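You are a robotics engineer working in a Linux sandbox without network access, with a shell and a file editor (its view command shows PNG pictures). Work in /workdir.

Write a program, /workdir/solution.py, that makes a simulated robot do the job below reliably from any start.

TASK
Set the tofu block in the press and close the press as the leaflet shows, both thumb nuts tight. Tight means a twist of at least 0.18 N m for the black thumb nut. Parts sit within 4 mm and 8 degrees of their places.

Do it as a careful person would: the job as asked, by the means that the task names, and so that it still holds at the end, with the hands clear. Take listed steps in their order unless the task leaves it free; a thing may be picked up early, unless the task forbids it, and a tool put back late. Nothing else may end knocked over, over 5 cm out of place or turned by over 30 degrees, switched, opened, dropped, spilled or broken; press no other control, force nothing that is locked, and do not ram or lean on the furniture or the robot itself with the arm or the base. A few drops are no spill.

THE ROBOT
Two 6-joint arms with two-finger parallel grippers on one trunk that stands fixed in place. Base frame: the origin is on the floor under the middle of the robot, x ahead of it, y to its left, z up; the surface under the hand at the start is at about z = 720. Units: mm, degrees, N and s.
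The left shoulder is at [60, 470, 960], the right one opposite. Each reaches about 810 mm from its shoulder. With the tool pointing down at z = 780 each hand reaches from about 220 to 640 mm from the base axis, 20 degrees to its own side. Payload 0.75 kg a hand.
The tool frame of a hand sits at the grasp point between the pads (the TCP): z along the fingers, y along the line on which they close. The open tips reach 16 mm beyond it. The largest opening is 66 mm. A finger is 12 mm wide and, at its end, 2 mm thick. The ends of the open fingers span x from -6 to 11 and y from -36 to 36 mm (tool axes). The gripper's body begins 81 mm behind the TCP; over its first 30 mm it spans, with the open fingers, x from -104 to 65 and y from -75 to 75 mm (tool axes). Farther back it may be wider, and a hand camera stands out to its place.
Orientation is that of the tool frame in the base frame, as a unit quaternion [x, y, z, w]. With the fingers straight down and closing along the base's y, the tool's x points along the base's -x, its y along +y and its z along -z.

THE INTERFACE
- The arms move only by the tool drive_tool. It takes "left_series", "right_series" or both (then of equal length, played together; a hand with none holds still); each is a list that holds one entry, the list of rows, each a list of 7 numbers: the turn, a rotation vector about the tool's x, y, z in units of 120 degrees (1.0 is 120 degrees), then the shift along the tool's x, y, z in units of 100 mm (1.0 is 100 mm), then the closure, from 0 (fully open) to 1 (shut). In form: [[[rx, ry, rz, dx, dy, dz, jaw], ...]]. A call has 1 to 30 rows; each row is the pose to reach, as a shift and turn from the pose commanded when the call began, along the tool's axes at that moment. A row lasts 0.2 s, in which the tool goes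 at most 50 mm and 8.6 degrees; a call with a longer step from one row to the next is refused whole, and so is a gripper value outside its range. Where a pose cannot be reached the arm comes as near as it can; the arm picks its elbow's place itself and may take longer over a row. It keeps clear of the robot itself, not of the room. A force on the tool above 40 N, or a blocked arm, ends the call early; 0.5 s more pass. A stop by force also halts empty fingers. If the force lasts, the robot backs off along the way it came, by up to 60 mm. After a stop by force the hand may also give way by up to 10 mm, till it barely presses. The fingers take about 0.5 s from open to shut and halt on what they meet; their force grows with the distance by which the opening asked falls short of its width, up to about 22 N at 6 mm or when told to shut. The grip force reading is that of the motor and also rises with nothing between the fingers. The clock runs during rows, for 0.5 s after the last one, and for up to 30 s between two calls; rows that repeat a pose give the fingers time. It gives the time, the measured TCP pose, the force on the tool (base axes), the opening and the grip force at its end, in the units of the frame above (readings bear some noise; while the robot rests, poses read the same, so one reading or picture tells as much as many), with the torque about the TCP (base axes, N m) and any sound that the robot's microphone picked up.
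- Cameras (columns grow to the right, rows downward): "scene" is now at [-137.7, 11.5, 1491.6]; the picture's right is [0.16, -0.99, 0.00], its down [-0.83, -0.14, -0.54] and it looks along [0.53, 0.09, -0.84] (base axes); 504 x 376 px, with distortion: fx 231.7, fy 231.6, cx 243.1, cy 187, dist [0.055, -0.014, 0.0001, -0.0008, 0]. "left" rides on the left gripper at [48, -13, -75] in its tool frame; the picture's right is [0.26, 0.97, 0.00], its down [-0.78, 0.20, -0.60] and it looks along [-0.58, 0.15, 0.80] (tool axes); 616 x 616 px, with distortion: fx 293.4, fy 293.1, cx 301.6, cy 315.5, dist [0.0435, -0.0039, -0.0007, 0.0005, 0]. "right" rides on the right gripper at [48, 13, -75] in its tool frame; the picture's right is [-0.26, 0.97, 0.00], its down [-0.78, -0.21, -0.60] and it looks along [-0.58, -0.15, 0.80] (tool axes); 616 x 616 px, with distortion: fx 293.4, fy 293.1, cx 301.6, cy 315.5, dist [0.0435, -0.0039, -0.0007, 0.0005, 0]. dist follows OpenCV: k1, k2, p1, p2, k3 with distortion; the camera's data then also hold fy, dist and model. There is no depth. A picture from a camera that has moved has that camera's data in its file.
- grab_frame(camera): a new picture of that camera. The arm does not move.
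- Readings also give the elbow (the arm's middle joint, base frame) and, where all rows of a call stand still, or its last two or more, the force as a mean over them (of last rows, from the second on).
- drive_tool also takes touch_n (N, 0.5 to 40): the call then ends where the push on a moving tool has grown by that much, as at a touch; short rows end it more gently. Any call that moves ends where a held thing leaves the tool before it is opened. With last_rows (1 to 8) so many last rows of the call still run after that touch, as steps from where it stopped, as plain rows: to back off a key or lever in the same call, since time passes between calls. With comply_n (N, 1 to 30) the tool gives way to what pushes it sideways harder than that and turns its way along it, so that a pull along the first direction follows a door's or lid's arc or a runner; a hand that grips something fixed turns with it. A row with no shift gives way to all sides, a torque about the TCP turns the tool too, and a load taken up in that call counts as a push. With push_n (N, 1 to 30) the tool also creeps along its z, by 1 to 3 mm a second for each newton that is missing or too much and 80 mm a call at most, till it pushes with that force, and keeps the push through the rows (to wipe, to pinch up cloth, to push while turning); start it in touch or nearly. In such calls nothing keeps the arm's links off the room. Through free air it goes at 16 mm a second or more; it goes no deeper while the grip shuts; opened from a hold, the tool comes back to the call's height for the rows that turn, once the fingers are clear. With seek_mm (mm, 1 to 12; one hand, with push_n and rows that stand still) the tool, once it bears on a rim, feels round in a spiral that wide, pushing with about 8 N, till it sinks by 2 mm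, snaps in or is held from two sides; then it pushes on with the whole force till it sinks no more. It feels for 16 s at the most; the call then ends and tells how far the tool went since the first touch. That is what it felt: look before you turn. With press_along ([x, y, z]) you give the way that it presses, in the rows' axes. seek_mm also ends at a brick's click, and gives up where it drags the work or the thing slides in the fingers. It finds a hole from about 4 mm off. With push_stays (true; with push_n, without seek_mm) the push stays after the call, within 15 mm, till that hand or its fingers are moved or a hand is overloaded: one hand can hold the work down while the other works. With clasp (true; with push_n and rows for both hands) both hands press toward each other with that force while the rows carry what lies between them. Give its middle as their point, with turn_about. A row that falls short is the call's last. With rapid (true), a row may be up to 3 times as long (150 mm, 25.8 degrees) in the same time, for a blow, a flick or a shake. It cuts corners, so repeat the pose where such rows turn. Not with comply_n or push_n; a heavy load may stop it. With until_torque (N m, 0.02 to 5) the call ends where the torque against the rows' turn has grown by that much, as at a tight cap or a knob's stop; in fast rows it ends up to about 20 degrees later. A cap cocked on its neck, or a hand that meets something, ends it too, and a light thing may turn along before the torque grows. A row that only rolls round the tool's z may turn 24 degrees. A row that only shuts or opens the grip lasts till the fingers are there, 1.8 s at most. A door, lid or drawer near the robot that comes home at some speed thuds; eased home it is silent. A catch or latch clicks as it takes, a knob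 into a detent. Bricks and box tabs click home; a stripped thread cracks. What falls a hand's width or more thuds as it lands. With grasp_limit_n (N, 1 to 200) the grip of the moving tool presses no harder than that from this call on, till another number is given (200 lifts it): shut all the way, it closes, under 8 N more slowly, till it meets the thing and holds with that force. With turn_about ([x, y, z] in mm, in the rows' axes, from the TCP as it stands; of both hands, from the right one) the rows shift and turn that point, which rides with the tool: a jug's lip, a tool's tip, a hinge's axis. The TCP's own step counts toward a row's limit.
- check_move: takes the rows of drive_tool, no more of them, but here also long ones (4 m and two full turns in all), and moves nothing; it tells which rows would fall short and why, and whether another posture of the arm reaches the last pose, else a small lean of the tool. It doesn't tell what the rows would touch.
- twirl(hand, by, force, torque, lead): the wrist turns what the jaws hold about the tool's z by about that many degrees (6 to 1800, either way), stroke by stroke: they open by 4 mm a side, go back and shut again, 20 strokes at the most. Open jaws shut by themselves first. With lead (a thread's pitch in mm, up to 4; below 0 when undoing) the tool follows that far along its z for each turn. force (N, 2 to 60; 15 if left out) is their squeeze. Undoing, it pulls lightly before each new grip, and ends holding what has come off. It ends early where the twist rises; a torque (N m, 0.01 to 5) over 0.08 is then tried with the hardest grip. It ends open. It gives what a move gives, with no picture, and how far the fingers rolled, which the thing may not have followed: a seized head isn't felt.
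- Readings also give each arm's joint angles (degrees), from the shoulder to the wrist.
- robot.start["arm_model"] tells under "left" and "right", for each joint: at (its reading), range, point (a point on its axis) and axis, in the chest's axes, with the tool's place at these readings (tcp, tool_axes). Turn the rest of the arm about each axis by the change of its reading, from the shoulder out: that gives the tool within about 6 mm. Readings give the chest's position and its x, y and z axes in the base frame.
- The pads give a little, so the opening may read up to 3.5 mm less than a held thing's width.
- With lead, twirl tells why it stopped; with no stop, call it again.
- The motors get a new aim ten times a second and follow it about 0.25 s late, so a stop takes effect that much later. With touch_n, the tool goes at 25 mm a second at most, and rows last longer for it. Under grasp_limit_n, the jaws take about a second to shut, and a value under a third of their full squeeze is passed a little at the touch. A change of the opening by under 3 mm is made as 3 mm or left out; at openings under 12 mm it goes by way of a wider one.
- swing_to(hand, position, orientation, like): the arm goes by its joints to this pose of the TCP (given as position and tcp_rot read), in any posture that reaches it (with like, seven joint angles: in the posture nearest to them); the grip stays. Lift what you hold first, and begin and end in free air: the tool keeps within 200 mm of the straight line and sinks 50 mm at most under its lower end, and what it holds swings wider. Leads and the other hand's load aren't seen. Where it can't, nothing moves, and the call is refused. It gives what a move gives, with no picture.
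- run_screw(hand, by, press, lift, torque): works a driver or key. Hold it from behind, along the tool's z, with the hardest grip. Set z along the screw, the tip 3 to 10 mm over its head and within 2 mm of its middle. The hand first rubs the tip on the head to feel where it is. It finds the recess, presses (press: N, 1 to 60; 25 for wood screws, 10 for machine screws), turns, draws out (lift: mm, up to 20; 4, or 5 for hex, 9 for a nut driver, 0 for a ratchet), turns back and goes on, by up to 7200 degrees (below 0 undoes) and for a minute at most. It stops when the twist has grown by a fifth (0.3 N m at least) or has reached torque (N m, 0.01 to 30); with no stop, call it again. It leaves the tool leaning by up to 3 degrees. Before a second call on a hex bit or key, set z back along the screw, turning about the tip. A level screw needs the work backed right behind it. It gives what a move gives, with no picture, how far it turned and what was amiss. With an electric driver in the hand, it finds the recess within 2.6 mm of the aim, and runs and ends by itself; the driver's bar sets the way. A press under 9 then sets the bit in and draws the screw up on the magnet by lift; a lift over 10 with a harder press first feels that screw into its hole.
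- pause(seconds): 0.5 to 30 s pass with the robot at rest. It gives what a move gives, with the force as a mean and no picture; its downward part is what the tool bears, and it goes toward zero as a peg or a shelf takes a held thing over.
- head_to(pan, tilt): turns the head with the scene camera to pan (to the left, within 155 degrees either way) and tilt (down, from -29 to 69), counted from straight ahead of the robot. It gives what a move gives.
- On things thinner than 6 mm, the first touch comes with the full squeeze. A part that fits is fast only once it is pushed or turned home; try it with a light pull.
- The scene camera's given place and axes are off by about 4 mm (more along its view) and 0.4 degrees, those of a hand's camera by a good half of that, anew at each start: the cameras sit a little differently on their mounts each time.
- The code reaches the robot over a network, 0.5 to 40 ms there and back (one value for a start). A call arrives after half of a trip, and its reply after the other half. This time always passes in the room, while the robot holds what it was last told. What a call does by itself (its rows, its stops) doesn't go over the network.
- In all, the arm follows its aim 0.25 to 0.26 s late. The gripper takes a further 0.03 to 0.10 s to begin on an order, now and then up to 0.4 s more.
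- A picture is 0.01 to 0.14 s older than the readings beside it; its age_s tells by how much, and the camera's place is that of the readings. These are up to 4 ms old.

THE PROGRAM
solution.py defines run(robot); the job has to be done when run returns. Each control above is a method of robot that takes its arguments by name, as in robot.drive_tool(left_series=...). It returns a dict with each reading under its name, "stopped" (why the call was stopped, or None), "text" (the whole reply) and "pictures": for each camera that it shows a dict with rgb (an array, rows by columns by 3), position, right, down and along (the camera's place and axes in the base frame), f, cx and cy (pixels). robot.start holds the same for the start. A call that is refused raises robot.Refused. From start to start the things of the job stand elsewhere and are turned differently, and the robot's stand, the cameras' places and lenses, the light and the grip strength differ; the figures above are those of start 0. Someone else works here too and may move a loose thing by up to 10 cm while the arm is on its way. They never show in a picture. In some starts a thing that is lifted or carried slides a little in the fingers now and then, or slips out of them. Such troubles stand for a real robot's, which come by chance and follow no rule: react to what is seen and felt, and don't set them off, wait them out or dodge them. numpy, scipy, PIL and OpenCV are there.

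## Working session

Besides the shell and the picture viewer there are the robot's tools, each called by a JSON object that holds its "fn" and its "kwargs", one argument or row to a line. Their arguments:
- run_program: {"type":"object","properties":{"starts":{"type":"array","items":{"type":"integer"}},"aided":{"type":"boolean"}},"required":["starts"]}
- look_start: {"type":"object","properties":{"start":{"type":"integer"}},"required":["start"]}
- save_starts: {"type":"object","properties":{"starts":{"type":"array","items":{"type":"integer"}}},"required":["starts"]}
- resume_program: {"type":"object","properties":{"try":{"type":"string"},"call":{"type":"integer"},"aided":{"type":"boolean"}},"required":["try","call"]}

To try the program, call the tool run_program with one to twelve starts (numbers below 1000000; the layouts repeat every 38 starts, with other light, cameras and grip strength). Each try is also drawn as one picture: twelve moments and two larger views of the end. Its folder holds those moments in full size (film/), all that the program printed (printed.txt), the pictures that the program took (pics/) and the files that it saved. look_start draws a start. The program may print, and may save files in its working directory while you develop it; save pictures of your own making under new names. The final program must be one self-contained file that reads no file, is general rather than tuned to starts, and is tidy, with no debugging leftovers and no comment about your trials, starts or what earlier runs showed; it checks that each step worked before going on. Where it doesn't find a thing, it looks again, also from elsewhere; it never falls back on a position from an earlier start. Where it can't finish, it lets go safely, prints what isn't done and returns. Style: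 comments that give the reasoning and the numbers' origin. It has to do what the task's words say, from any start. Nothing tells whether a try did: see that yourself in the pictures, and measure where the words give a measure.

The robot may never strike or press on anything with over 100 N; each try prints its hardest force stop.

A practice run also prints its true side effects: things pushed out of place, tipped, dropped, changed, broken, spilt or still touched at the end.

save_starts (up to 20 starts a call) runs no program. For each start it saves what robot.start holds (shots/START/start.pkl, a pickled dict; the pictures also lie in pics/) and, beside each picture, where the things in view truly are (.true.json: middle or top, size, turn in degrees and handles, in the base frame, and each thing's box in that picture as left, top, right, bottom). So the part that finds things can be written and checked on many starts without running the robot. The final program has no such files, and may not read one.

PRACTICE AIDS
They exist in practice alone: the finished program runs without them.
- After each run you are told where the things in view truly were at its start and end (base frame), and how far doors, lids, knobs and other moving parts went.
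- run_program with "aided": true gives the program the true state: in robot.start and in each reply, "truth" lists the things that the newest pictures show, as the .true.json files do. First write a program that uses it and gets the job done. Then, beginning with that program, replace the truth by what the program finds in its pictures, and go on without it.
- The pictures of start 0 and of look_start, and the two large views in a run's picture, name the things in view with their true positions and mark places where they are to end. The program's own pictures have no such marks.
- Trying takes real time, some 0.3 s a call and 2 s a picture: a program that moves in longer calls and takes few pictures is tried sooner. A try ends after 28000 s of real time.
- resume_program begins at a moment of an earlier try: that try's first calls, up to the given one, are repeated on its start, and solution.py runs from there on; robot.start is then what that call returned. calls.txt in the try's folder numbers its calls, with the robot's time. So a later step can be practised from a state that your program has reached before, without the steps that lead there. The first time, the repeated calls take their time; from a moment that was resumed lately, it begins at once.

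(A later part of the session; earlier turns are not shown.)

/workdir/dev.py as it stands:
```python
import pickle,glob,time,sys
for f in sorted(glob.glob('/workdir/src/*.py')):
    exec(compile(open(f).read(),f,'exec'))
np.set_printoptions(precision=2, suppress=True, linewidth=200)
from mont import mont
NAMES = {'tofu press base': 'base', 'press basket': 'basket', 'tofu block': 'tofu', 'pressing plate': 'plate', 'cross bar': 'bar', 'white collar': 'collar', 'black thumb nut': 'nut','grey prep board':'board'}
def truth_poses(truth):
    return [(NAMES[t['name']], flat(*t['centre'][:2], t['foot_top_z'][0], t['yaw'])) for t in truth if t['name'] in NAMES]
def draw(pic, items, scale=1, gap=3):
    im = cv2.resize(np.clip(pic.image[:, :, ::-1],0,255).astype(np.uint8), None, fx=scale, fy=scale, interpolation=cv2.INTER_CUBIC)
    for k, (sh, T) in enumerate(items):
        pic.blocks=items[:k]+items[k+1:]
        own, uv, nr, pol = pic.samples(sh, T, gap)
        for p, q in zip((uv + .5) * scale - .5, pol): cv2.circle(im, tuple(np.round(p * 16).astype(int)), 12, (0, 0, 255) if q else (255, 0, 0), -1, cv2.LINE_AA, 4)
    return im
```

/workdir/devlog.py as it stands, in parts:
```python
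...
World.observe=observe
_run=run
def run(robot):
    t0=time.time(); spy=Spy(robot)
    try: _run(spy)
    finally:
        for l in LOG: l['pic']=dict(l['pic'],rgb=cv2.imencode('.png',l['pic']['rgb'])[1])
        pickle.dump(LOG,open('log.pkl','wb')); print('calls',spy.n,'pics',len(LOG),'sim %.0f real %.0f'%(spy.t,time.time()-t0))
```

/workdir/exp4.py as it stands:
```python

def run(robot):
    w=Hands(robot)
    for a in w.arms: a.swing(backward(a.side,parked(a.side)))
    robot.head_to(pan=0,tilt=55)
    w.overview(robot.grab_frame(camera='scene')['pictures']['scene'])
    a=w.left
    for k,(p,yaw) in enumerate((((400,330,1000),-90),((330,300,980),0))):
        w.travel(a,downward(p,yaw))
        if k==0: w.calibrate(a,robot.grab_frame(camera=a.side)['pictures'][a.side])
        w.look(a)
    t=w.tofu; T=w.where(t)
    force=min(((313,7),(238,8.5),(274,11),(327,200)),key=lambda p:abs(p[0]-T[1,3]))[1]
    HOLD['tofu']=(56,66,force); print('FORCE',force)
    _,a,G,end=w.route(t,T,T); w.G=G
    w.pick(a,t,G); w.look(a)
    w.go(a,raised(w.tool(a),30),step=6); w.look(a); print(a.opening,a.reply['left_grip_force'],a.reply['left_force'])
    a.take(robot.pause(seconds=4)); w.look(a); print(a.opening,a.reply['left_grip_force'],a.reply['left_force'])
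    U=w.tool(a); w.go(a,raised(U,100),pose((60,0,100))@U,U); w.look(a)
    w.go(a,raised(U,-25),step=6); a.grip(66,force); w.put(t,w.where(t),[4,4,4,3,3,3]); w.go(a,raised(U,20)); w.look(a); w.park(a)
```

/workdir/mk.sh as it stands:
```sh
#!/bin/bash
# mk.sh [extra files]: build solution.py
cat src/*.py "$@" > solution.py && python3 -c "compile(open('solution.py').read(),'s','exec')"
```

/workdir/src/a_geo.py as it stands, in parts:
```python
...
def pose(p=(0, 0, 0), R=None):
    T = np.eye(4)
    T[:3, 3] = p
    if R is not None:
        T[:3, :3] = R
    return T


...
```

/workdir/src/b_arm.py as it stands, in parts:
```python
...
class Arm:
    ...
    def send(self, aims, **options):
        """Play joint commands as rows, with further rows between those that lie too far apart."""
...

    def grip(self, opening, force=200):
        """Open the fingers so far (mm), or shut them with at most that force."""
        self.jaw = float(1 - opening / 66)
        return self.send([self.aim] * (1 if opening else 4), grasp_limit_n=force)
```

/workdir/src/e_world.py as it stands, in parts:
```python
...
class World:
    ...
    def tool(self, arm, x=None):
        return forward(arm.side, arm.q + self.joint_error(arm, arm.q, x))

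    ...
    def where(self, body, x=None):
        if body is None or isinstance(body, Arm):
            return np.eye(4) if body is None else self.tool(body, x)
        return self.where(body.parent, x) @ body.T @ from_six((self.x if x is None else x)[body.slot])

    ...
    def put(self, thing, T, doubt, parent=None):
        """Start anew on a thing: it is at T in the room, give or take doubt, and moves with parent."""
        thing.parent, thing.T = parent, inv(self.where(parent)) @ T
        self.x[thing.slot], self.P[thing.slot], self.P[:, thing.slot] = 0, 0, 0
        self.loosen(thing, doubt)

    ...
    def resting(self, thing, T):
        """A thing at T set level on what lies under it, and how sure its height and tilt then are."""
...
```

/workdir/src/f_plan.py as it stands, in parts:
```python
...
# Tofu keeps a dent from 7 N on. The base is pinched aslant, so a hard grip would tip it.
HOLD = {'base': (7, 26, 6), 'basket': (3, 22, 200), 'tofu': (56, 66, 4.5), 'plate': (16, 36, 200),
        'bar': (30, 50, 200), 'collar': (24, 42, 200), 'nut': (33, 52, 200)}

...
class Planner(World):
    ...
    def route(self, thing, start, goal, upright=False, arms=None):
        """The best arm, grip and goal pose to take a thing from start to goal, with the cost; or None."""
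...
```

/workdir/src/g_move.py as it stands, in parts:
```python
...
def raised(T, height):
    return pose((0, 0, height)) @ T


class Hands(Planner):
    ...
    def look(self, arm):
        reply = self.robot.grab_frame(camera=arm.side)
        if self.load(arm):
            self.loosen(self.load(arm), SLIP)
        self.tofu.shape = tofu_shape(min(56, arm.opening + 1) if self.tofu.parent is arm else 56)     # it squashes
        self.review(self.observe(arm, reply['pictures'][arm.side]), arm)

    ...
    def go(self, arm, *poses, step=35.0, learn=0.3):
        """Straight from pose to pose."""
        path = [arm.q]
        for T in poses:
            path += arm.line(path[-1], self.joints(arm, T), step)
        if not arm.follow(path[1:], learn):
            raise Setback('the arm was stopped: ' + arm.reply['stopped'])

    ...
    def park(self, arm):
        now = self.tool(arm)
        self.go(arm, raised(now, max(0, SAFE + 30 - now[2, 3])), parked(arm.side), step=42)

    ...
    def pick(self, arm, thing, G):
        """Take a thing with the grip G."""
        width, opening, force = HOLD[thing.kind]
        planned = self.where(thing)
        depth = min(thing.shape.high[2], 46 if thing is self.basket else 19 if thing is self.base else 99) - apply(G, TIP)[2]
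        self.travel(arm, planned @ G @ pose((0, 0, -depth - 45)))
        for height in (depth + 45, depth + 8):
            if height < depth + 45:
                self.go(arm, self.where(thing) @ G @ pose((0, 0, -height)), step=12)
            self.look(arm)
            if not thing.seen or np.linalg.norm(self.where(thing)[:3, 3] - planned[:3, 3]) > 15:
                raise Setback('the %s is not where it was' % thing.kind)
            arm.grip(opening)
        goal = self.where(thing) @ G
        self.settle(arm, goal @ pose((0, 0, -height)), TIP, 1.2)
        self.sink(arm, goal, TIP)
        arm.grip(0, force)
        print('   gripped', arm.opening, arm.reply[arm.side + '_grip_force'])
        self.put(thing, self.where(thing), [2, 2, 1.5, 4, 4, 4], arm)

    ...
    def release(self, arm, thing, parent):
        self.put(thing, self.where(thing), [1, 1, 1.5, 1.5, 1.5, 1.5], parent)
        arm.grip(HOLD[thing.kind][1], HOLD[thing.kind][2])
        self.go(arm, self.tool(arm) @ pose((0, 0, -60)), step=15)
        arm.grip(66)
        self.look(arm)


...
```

View /workdir/v/a.png

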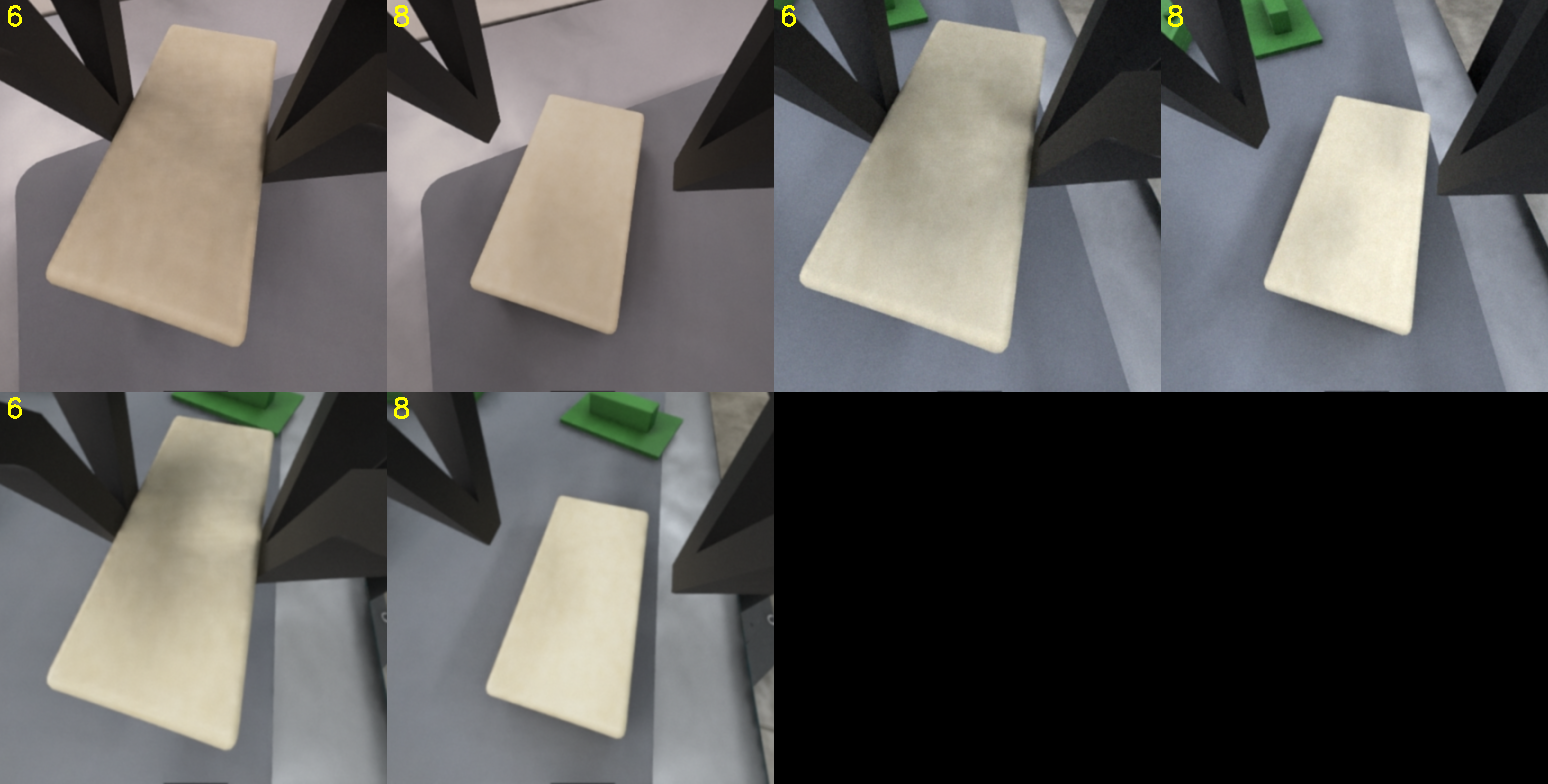

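```bash
cd /workdir; python3 - <<'E'
s=open('src/b_arm.py').read()
a=s.index("    def grip(self")
s=s[:a]+'''    def grip(self, opening, force=200):
        """Bring the fingers to that opening (mm), pressing with at most that force."""
        self.jaw = float(1 - opening / 66)
        return self.send([self.aim] * 2, grasp_limit_n=force)
'''
open('src/b_arm.py','w').write(s)
s=open('src/f_plan.py').read()
s=s.replace('''HOLD = {'base': (7, 26, 6), 'basket': (3, 22, 200), 'tofu': (56, 66, 4.5), 'plate': (16, 36, 200),
        'bar': (30, 50, 200), 'collar': (24, 42, 200), 'nut': (33, 52, 200)}''','''HOLD = {'base': (7, 26, (0, 6)), 'basket': (3, 22, (0, 200)), 'tofu': (46, 66, (44, 200)), 'plate': (16, 36, (0, 200)),
        'bar': (30, 50, (0, 200)), 'collar': (24, 42, (0, 200)), 'nut': (33, 52, (0, 200))}''')
open('src/f_plan.py','w').write(s)
s=open('src/g_move.py').read()
s=s.replace("arm.grip(0, force)","arm.grip(*force)").replace("arm.grip(HOLD[thing.kind][1], HOLD[thing.kind][2])","arm.grip(HOLD[thing.kind][1])")
open('src/g_move.py','w').write(s)
s=open('exp4.py').read()
s=s[:s.index("    force=min")]+'''    last=min(((313,44),(238,43),(274,42),(327,41)),key=lambda p:abs(p[0]-T[1,3]))[1]
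    for c in (47,45.5,last):
        HOLD['tofu']=(56,66,(c,200)); print('COMMAND',c); T=w.where(t)
        _,a,G,end=w.route(t,T,T); w.G=G
        w.pick(a,t,G); U=raised(w.tool(a),30)
        try:
            w.go(a,U,step=6); print(a.opening,a.reply['left_grip_force'])
            w.go(a,raised(U,100),pose((60,0,100))@U,U); w.look(a); print(a.opening,a.reply['left_grip_force'])
            w.go(a,raised(U,-27),step=6)
        except Setback: a.aim=a.q.copy()
        a.grip(66); w.put(t,*w.resting(t,w.where(t))); w.go(a,raised(U,60)); w.look(a)
    w.park(a)
'''
open('exp4.py','w').write(s)
s=open('devlog.py').read()
s=s.replace("_run=run","import builtins\nOUT=open('out.txt','w')\ndef print(*a): builtins.print(*a,file=OUT,flush=True)\n_run=run")
s=s.replace("print('calls',","builtins.print('calls',")
open('devlog.py','w').write(s)
E
./mk.sh exp4.py devlog.py
```

```text
(no output)
```

{"fn": "run_program", "kwargs": {
  "starts": [0,1,2,6],
  "aided": true
}}

```text
start 0: the program crashed; ended at 45 s after 27 calls; force stops 0; side effects: press tofu broken; picture: runs/016_start0/film.png
truly, at the start (base frame, mm): press basket middle [526.0, 248.0, 752.0], turned 97.0 degrees; tofu block middle [319.0, 313.0, 747.0], turned 51.0 degrees; pressing plate middle [298.0, 106.0, 743.0], turned -117.0 degrees; cross bar middle [437.0, -205.0, 745.0], turned -90.0 degrees; white collar middle [387.0, -370.0, 725.0], turned -101.0 degrees; white collar middle [361.0, -273.0, 734.0], turned 171.0 degrees; black thumb nut middle [309.0, -34.0, 740.0], turned -139.0 degrees; black thumb nut middle [294.0, -255.0, 740.0], turned -162.0 degrees; grey prep board middle [407.0, 20.0, 729.0], turned -90.0 degrees; tofu press base middle [487.0, 20.0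, 782.0], turned -90.0 degrees
truly, at the end (base frame, mm): press basket middle [526.0, 248.0, 752.0], turned 97.0 degrees; tofu block middle [325.0, 308.0, 743.0], turned 51.0 degrees; pressing plate middle [298.0, 106.0, 743.0], turned -117.0 degrees; cross bar middle [437.0, -205.0, 745.0], turned -90.0 degrees; white collar middle [387.0, -370.0, 725.0], turned -101.0 degrees; white collar middle [361.0, -273.0, 734.0], turned 171.0 degrees; black thumb nut middle [309.0, -34.0, 740.0], turned -139.0 degrees; black thumb nut middle [294.0, -255.0, 740.0], turned -162.0 degrees; black sign middle [268.0, -565.0, 762.0], turned -90.0 degrees; red pusher middle [342.0, 590.0, 763.0], turned -90.0 degrees; sign foot middle [267.0, -565.0, 731.0], turned -90.0 degrees; grey prep board middle [407.0, 20.0, 729.0], turned -90.0 degrees; toothpick cup middle [267.0, -670.0, 755.0], turned 90.0 degrees; tofu press base middle [487.0, 20.0, 782.0], turned -90.0 degrees; green napkin middle [471.0, -605.0, 738.0], its own corners [[543.0, -727.0, 721.0], [516.0, -637.0, 721.0], [410.0, -557.0, 722.0], [541.0, -621.0, 721.0]], 21% lying open; black wiper cage middle [362.0, 700.0, 750.0], turned -90.0 degrees
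calls 27 pics 7 sim 45 real 76
Traceback (most recent call last):
  File "solution.py", line 1225, in run
    try: _run(spy)
         ~~~~^^^^^
  File "solution.py", line 1171, in run
    w.pick(a,t,G); U=raised(w.tool(a),30)
    ~~~~~~^^^^^^^
  File "solution.py", line 1116, in pick
    raise Setback('the %s is not where it was' % thing.kind)
<run_path>.Setback: the tofu is not where it was

start 1: the program ran to its end; ended at 84 s after 60 calls; force stops 0; side effects: none; picture: runs/016_start1/film.png
truly, at the start (base frame, mm): press basket middle [459.0, 257.0, 752.0], turned -56.0 degrees; tofu block middle [293.0, 238.0, 747.0], turned -109.0 degrees; pressing plate middle [358.0, 57.0, 743.0], turned -71.0 degrees; cross bar middle [437.0, -205.0, 745.0], turned -90.0 degrees; white collar middle [251.0, -188.0, 734.0], turned -118.0 degrees; white collar middle [362.0, -65.0, 734.0], turned -70.0 degrees; black thumb nut middle [248.0, -290.0, 740.0], turned -14.0 degrees; black thumb nut middle [359.0, -286.0, 740.0], turned -53.0 degrees; grey prep board middle [407.0, 20.0, 729.0], turned -90.0 degrees; tofu press base middle [487.0, 20.0, 782.0], turned -90.0 degrees; black sign middle [268.0, -565.0, 762.0], turned -90.0 degrees; sign foot middle [267.0, -565.0, 731.0], turned -90.0 degrees; tofu press leaflet middle [721.0, -41.0, 853.0], turned -92.0 degrees
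truly, at the end (base frame, mm): press basket middle [459.0, 257.0, 752.0], turned -56.0 degrees; tofu block middle [295.0, 238.0, 747.0], turned -108.0 degrees; pressing plate middle [358.0, 57.0, 743.0], turned -71.0 degrees; cross bar middle [437.0, -205.0, 745.0], turned -90.0 degrees; white collar middle [251.0, -188.0, 734.0], turned -118.0 degrees; white collar middle [362.0, -65.0, 734.0], turned -70.0 degrees; black thumb nut middle [248.0, -290.0, 740.0], turned -14.0 degrees; black thumb nut middle [359.0, -286.0, 740.0], turned -53.0 degrees; black sign middle [268.0, -565.0, 762.0], turned -90.0 degrees; red pusher middle [342.0, 590.0, 763.0], turned -90.0 degrees; sign foot middle [267.0, -565.0, 731.0], turned -90.0 degrees; toothpick cup middle [267.0, -670.0, 755.0], turned 90.0 degrees; green napkin middle [471.0, -605.0, 738.0], its own corners [[544.0, -727.0, 721.0], [516.0, -637.0, 721.0], [410.0, -557.0, 722.0], [541.0, -621.0, 721.0]], 21% lying open; black wiper cage middle [362.0, 700.0, 750.0], turned -90.0 degrees; cone strainer middle [497.0, 690.0, 756.0], turned -90.0 degrees
calls 60 pics 14 sim 84 real 131

start 2: the program ran to its end; ended at 81 s after 56 calls; force stops 0; side effects: none; picture: runs/016_start2/film.png
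truly, at the start (base frame, mm): press basket middle [492.0, 259.0, 752.0], turned -13.0 degrees; tofu block middle [281.0, 274.0, 747.0], turned 88.0 degrees; pressing plate middle [282.0, 103.0, 743.0], turned -20.0 degrees; cross bar middle [437.0, -205.0, 745.0], turned -90.0 degrees; white collar middle [502.0, 159.0, 734.0], turned 72.0 degrees; white collar middle [360.0, -3.0, 734.0], turned -144.0 degrees; black thumb nut middle [362.0, -184.0, 740.0], turned 75.0 degrees; black thumb nut middle [252.0, -305.0, 740.0], turned 135.0 degrees; grey prep board middle [407.0, 20.0, 729.0], turned -90.0 degrees; tofu press base middle [487.0, 20.0, 782.0], turned -90.0 degrees
truly, at the end (base frame, mm): press basket middle [492.0, 259.0, 752.0], turned -13.0 degrees; tofu block middle [279.0, 275.0, 747.0], turned 87.0 degrees; pressing plate middle [282.0, 103.0, 743.0], turned -20.0 degrees; cross bar middle [437.0, -205.0, 745.0], turned -90.0 degrees; white collar middle [502.0, 159.0, 734.0], turned 72.0 degrees; white collar middle [360.0, -3.0, 734.0], turned -144.0 degrees; black thumb nut middle [362.0, -184.0, 740.0], turned 75.0 degrees; black thumb nut middle [252.0, -305.0, 740.0], turned 135.0 degrees; black sign middle [268.0, -565.0, 762.0], turned -90.0 degrees; sign foot middle [267.0, -565.0, 731.0], turned -90.0 degrees; red pusher middle [342.0, 590.0, 763.0], turned -90.0 degrees; toothpick cup middle [267.0, -670.0, 755.0], turned 90.0 degrees; green napkin middle [471.0, -605.0, 738.0], its own corners [[543.0, -727.0, 721.0], [516.0, -637.0, 721.0], [410.0, -557.0, 722.0], [541.0, -621.0, 721.0]], 21% lying open; black wiper cage middle [362.0, 700.0, 750.0], turned -90.0 degrees; cone strainer middle [497.0, 690.0, 756.0], turned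 -90.0 degrees
calls 56 pics 14 sim 81 real 127

start 6: the program ran to its end; ended at 77 s after 56 calls; force stops 0; side effects: press tofu broken; picture: runs/016_start6/film.png
truly, at the start (base frame, mm): press basket middle [484.0, 286.0, 752.0], turned -99.0 degrees; tofu block middle [326.0, 327.0, 747.0], turned -128.0 degrees; pressing plate middle [304.0, 128.0, 743.0], turned 12.0 degrees; cross bar middle [437.0, -205.0, 745.0], turned -90.0 degrees; white collar middle [257.0, 229.0, 734.0], turned -140.0 degrees; white collar middle [346.0, -50.0, 734.0], turned -163.0 degrees; black thumb nut middle [497.0, -193.0, 740.0], turned -163.0 degrees; black thumb nut middle [355.0, -365.0, 731.0], turned 165.0 degrees; grey prep board middle [407.0, 20.0, 729.0], turned -90.0 degrees; tofu press base middle [487.0, 20.0, 782.0], turned -90.0 degrees
truly, at the end (base frame, mm): press basket middle [484.0, 286.0, 752.0], turned -99.0 degrees; tofu block middle [324.0, 326.0, 747.0], turned -130.0 degrees; pressing plate middle [304.0, 128.0, 743.0], turned 12.0 degrees; cross bar middle [437.0, -205.0, 745.0], turned -90.0 degrees; white collar middle [257.0, 229.0, 734.0], turned -140.0 degrees; white collar middle [346.0, -50.0, 734.0], turned -163.0 degrees; black thumb nut middle [497.0, -193.0, 740.0], turned -163.0 degrees; black thumb nut middle [355.0, -365.0, 731.0], turned 165.0 degrees; black sign middle [268.0, -565.0, 762.0], turned -90.0 degrees; red pusher middle [342.0, 590.0, 763.0], turned -90.0 degrees; sign foot middle [267.0, -565.0, 731.0], turned -90.0 degrees; toothpick cup middle [267.0, -670.0, 755.0], turned 90.0 degrees; green napkin middle [471.0, -605.0, 738.0], its own corners [[543.0, -727.0, 721.0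], [516.0, -637.0, 721.0], [410.0, -557.0, 722.0], [541.0, -621.0, 721.0]], 21% lying open; black wiper cage middle [362.0, 700.0, 750.0], turned -90.0 degrees; cone strainer middle [497.0, 690.0, 756.0], turned -90.0 degrees
calls 56 pics 14 sim 77 real 122
```

```bash
cd /workdir; for s in 0 1 2 6; do echo == $s; grep -E "COMM|gripped|^[0-9]|held|STOP" runs/016_start$s/out.txt | sed 's/.*tofu/tofu/' | cut -c1-150 | tr '\n' ';' | sed 's/COMMAND/\nC/g'; echo; done
```

```text
== 0

C 47;   [18] drive_tool STOPPED: stopped in row 2 (left hand): the held thing left the tool; the commanded pose is now the measured one;   gripped 46.7 0.0;46.7 0.0;tofu0.42! | held [0.8 0.4 0.5 0.1 0.6 0.2] rel [291.6 169.   36.3 -38.6   0.7] true [288. 162.   0. -39.];46.7 0.1;
C 45.5;
== 1

C 47;   gripped 48.3 3.9;48.2 3.7;tofu0.88 nut0.85 nut0.87 coll0.79 | held [ 1.  -0.5  0.1 -2.6  0.4  0.1] rel [220.6 195.2  28.3 -18.7   2.6] true [219. 194.  29. -19.];48.2 3.6;
C 45.5;   gripped 46.8 4.8;46.8 4.8;tofu0.86 nut0.80 nut0.91 coll0.77 | held [ 0.3 -0.5  0.9 -3.   0.1  0.1] rel [218.5 198.1  27.  -18.6   2.7] true [217. 196.  27. -19.];46.8 5.5;
C 43;   gripped 44.5 6.7;44.5 6.3;tofu0.89 nut0.75 nut0.90 coll0.77 | held [ 2.2 -0.4  0.8 -3.2 -1.1  0.1] rel [217.4 194.5  29.5 -18.3   3.5] true [216. 192.  30. -19.];44.5 6.0;
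== 2

C 47;   gripped 48.2 3.6;48.0 3.7;tofu0.61! nut0.75 nut0.87 coll0.80 | held [ 0.2 -0.1 -0.3 -0.3  0.1 -0.1] rel [256.1 205.9  30.5  -2.3   0.1] true [254. 206.  24.  -2.];48.0 3.7;
C 45.5;   gripped 47.0 4.5;47.0 3.7;tofu0.90 nut0.74 nut0.84 coll0.72 | held [ 0.8 -0.6 -0.4 -4.  -0.1  0.2] rel [257.1 207.   28.1  -2.6   4.2] true [255. 205.  29.  -3.];47.0 4.7;
C 42;   gripped 44.0 7.4;44.2 7.4;tofu0.85 nut0.68 nut0.88 coll0.75 | held [ 0.2 -0.3  0.5 -2.8  0.3  0. ] rel [256.  209.6  28.7  -3.2   2.9] true [254. 208.  30.  -3.];44.2 7.5;
== 6

C 47;   [17] drive_tool STOPPED: stopped in row 2 (left hand): the held thing left the tool; the commanded pose is now the measured one;   gripped 46.2 5.6;46.2 5.9;tofu0.86 bask0.99 | held [ 0.6 -0.3  0.9 -2.8 -0.3  0.1] rel [305.4 159.6  31.7 -37.9   3.4] true [306. 160.  31. -38.];46.2 5.4;
C 45.5;   gripped 46.7 4.9;46.7 5.4;tofu0.80 bask1.00 | held [-1.  -0.5 -1.6 -2.9  0.2  0.3] rel [306.2 161.6  28.3 -38.7   2.4] true [306. 162.  28. -39.];46.7 5.0;
C 41;   gripped 42.4 8.0;42.1 7.0;tofu0.94 bask0.99 | held [-0.3 -0.2  0.4 -2.7  1.  -0. ] rel [307.3 161.2  28.3 -39.3   2.9] true [307. 162.  28. -39.];42.1 6.9;
```

```bash
cd /workdir; cut -c1-200 runs/016_start0/out.txt | tail -14; tail -12 runs/016_start0/calls.txt | cut -c1-220; python3 show.py 016_start0 4 0.75 "[3,4,5,6]" 1
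```

```text
COMMAND 47
  pic2 [11] l z825 boar1.00 tofu1.00
  pic3 [14] l z789 boar0.99 tofu0.99
   settle [-0.26  1.48  0.29] z 0.1
   settle [-0.76  0.4  -0.14] z -0.3
   sink [-0.25  0.19 -0.17]
   [18] drive_tool STOPPED: stopped in row 2 (left hand): the held thing left the tool; the commanded pose is now the measured one
   gripped 46.7 0.0
46.7 0.0
  pic4 [21] l z796 boar1.00 tofu0.42! | held [0.8 0.4 0.5 0.1 0.6 0.2] rel [291.6 169.   36.3 -38.6   0.7] true [288. 162.   0. -39.]
46.7 0.1
  pic5 [25] l z853 boar1.00 tofu0.55!
COMMAND 45.5
  pic6 [27] l z826 boar0.92 tofu0.66!
16 29.0 s drive_tool
17 30.8 s drive_tool
18 32.0 s drive_tool
19 34.2 s drive_tool
20 36.7 s drive_tool
21 36.7 s grab_frame
22 39.4 s drive_tool
23 40.6 s drive_tool
24 42.1 s drive_tool
25 42.2 s grab_frame
26 44.6 s drive_tool
27 44.6 s grab_frame
```

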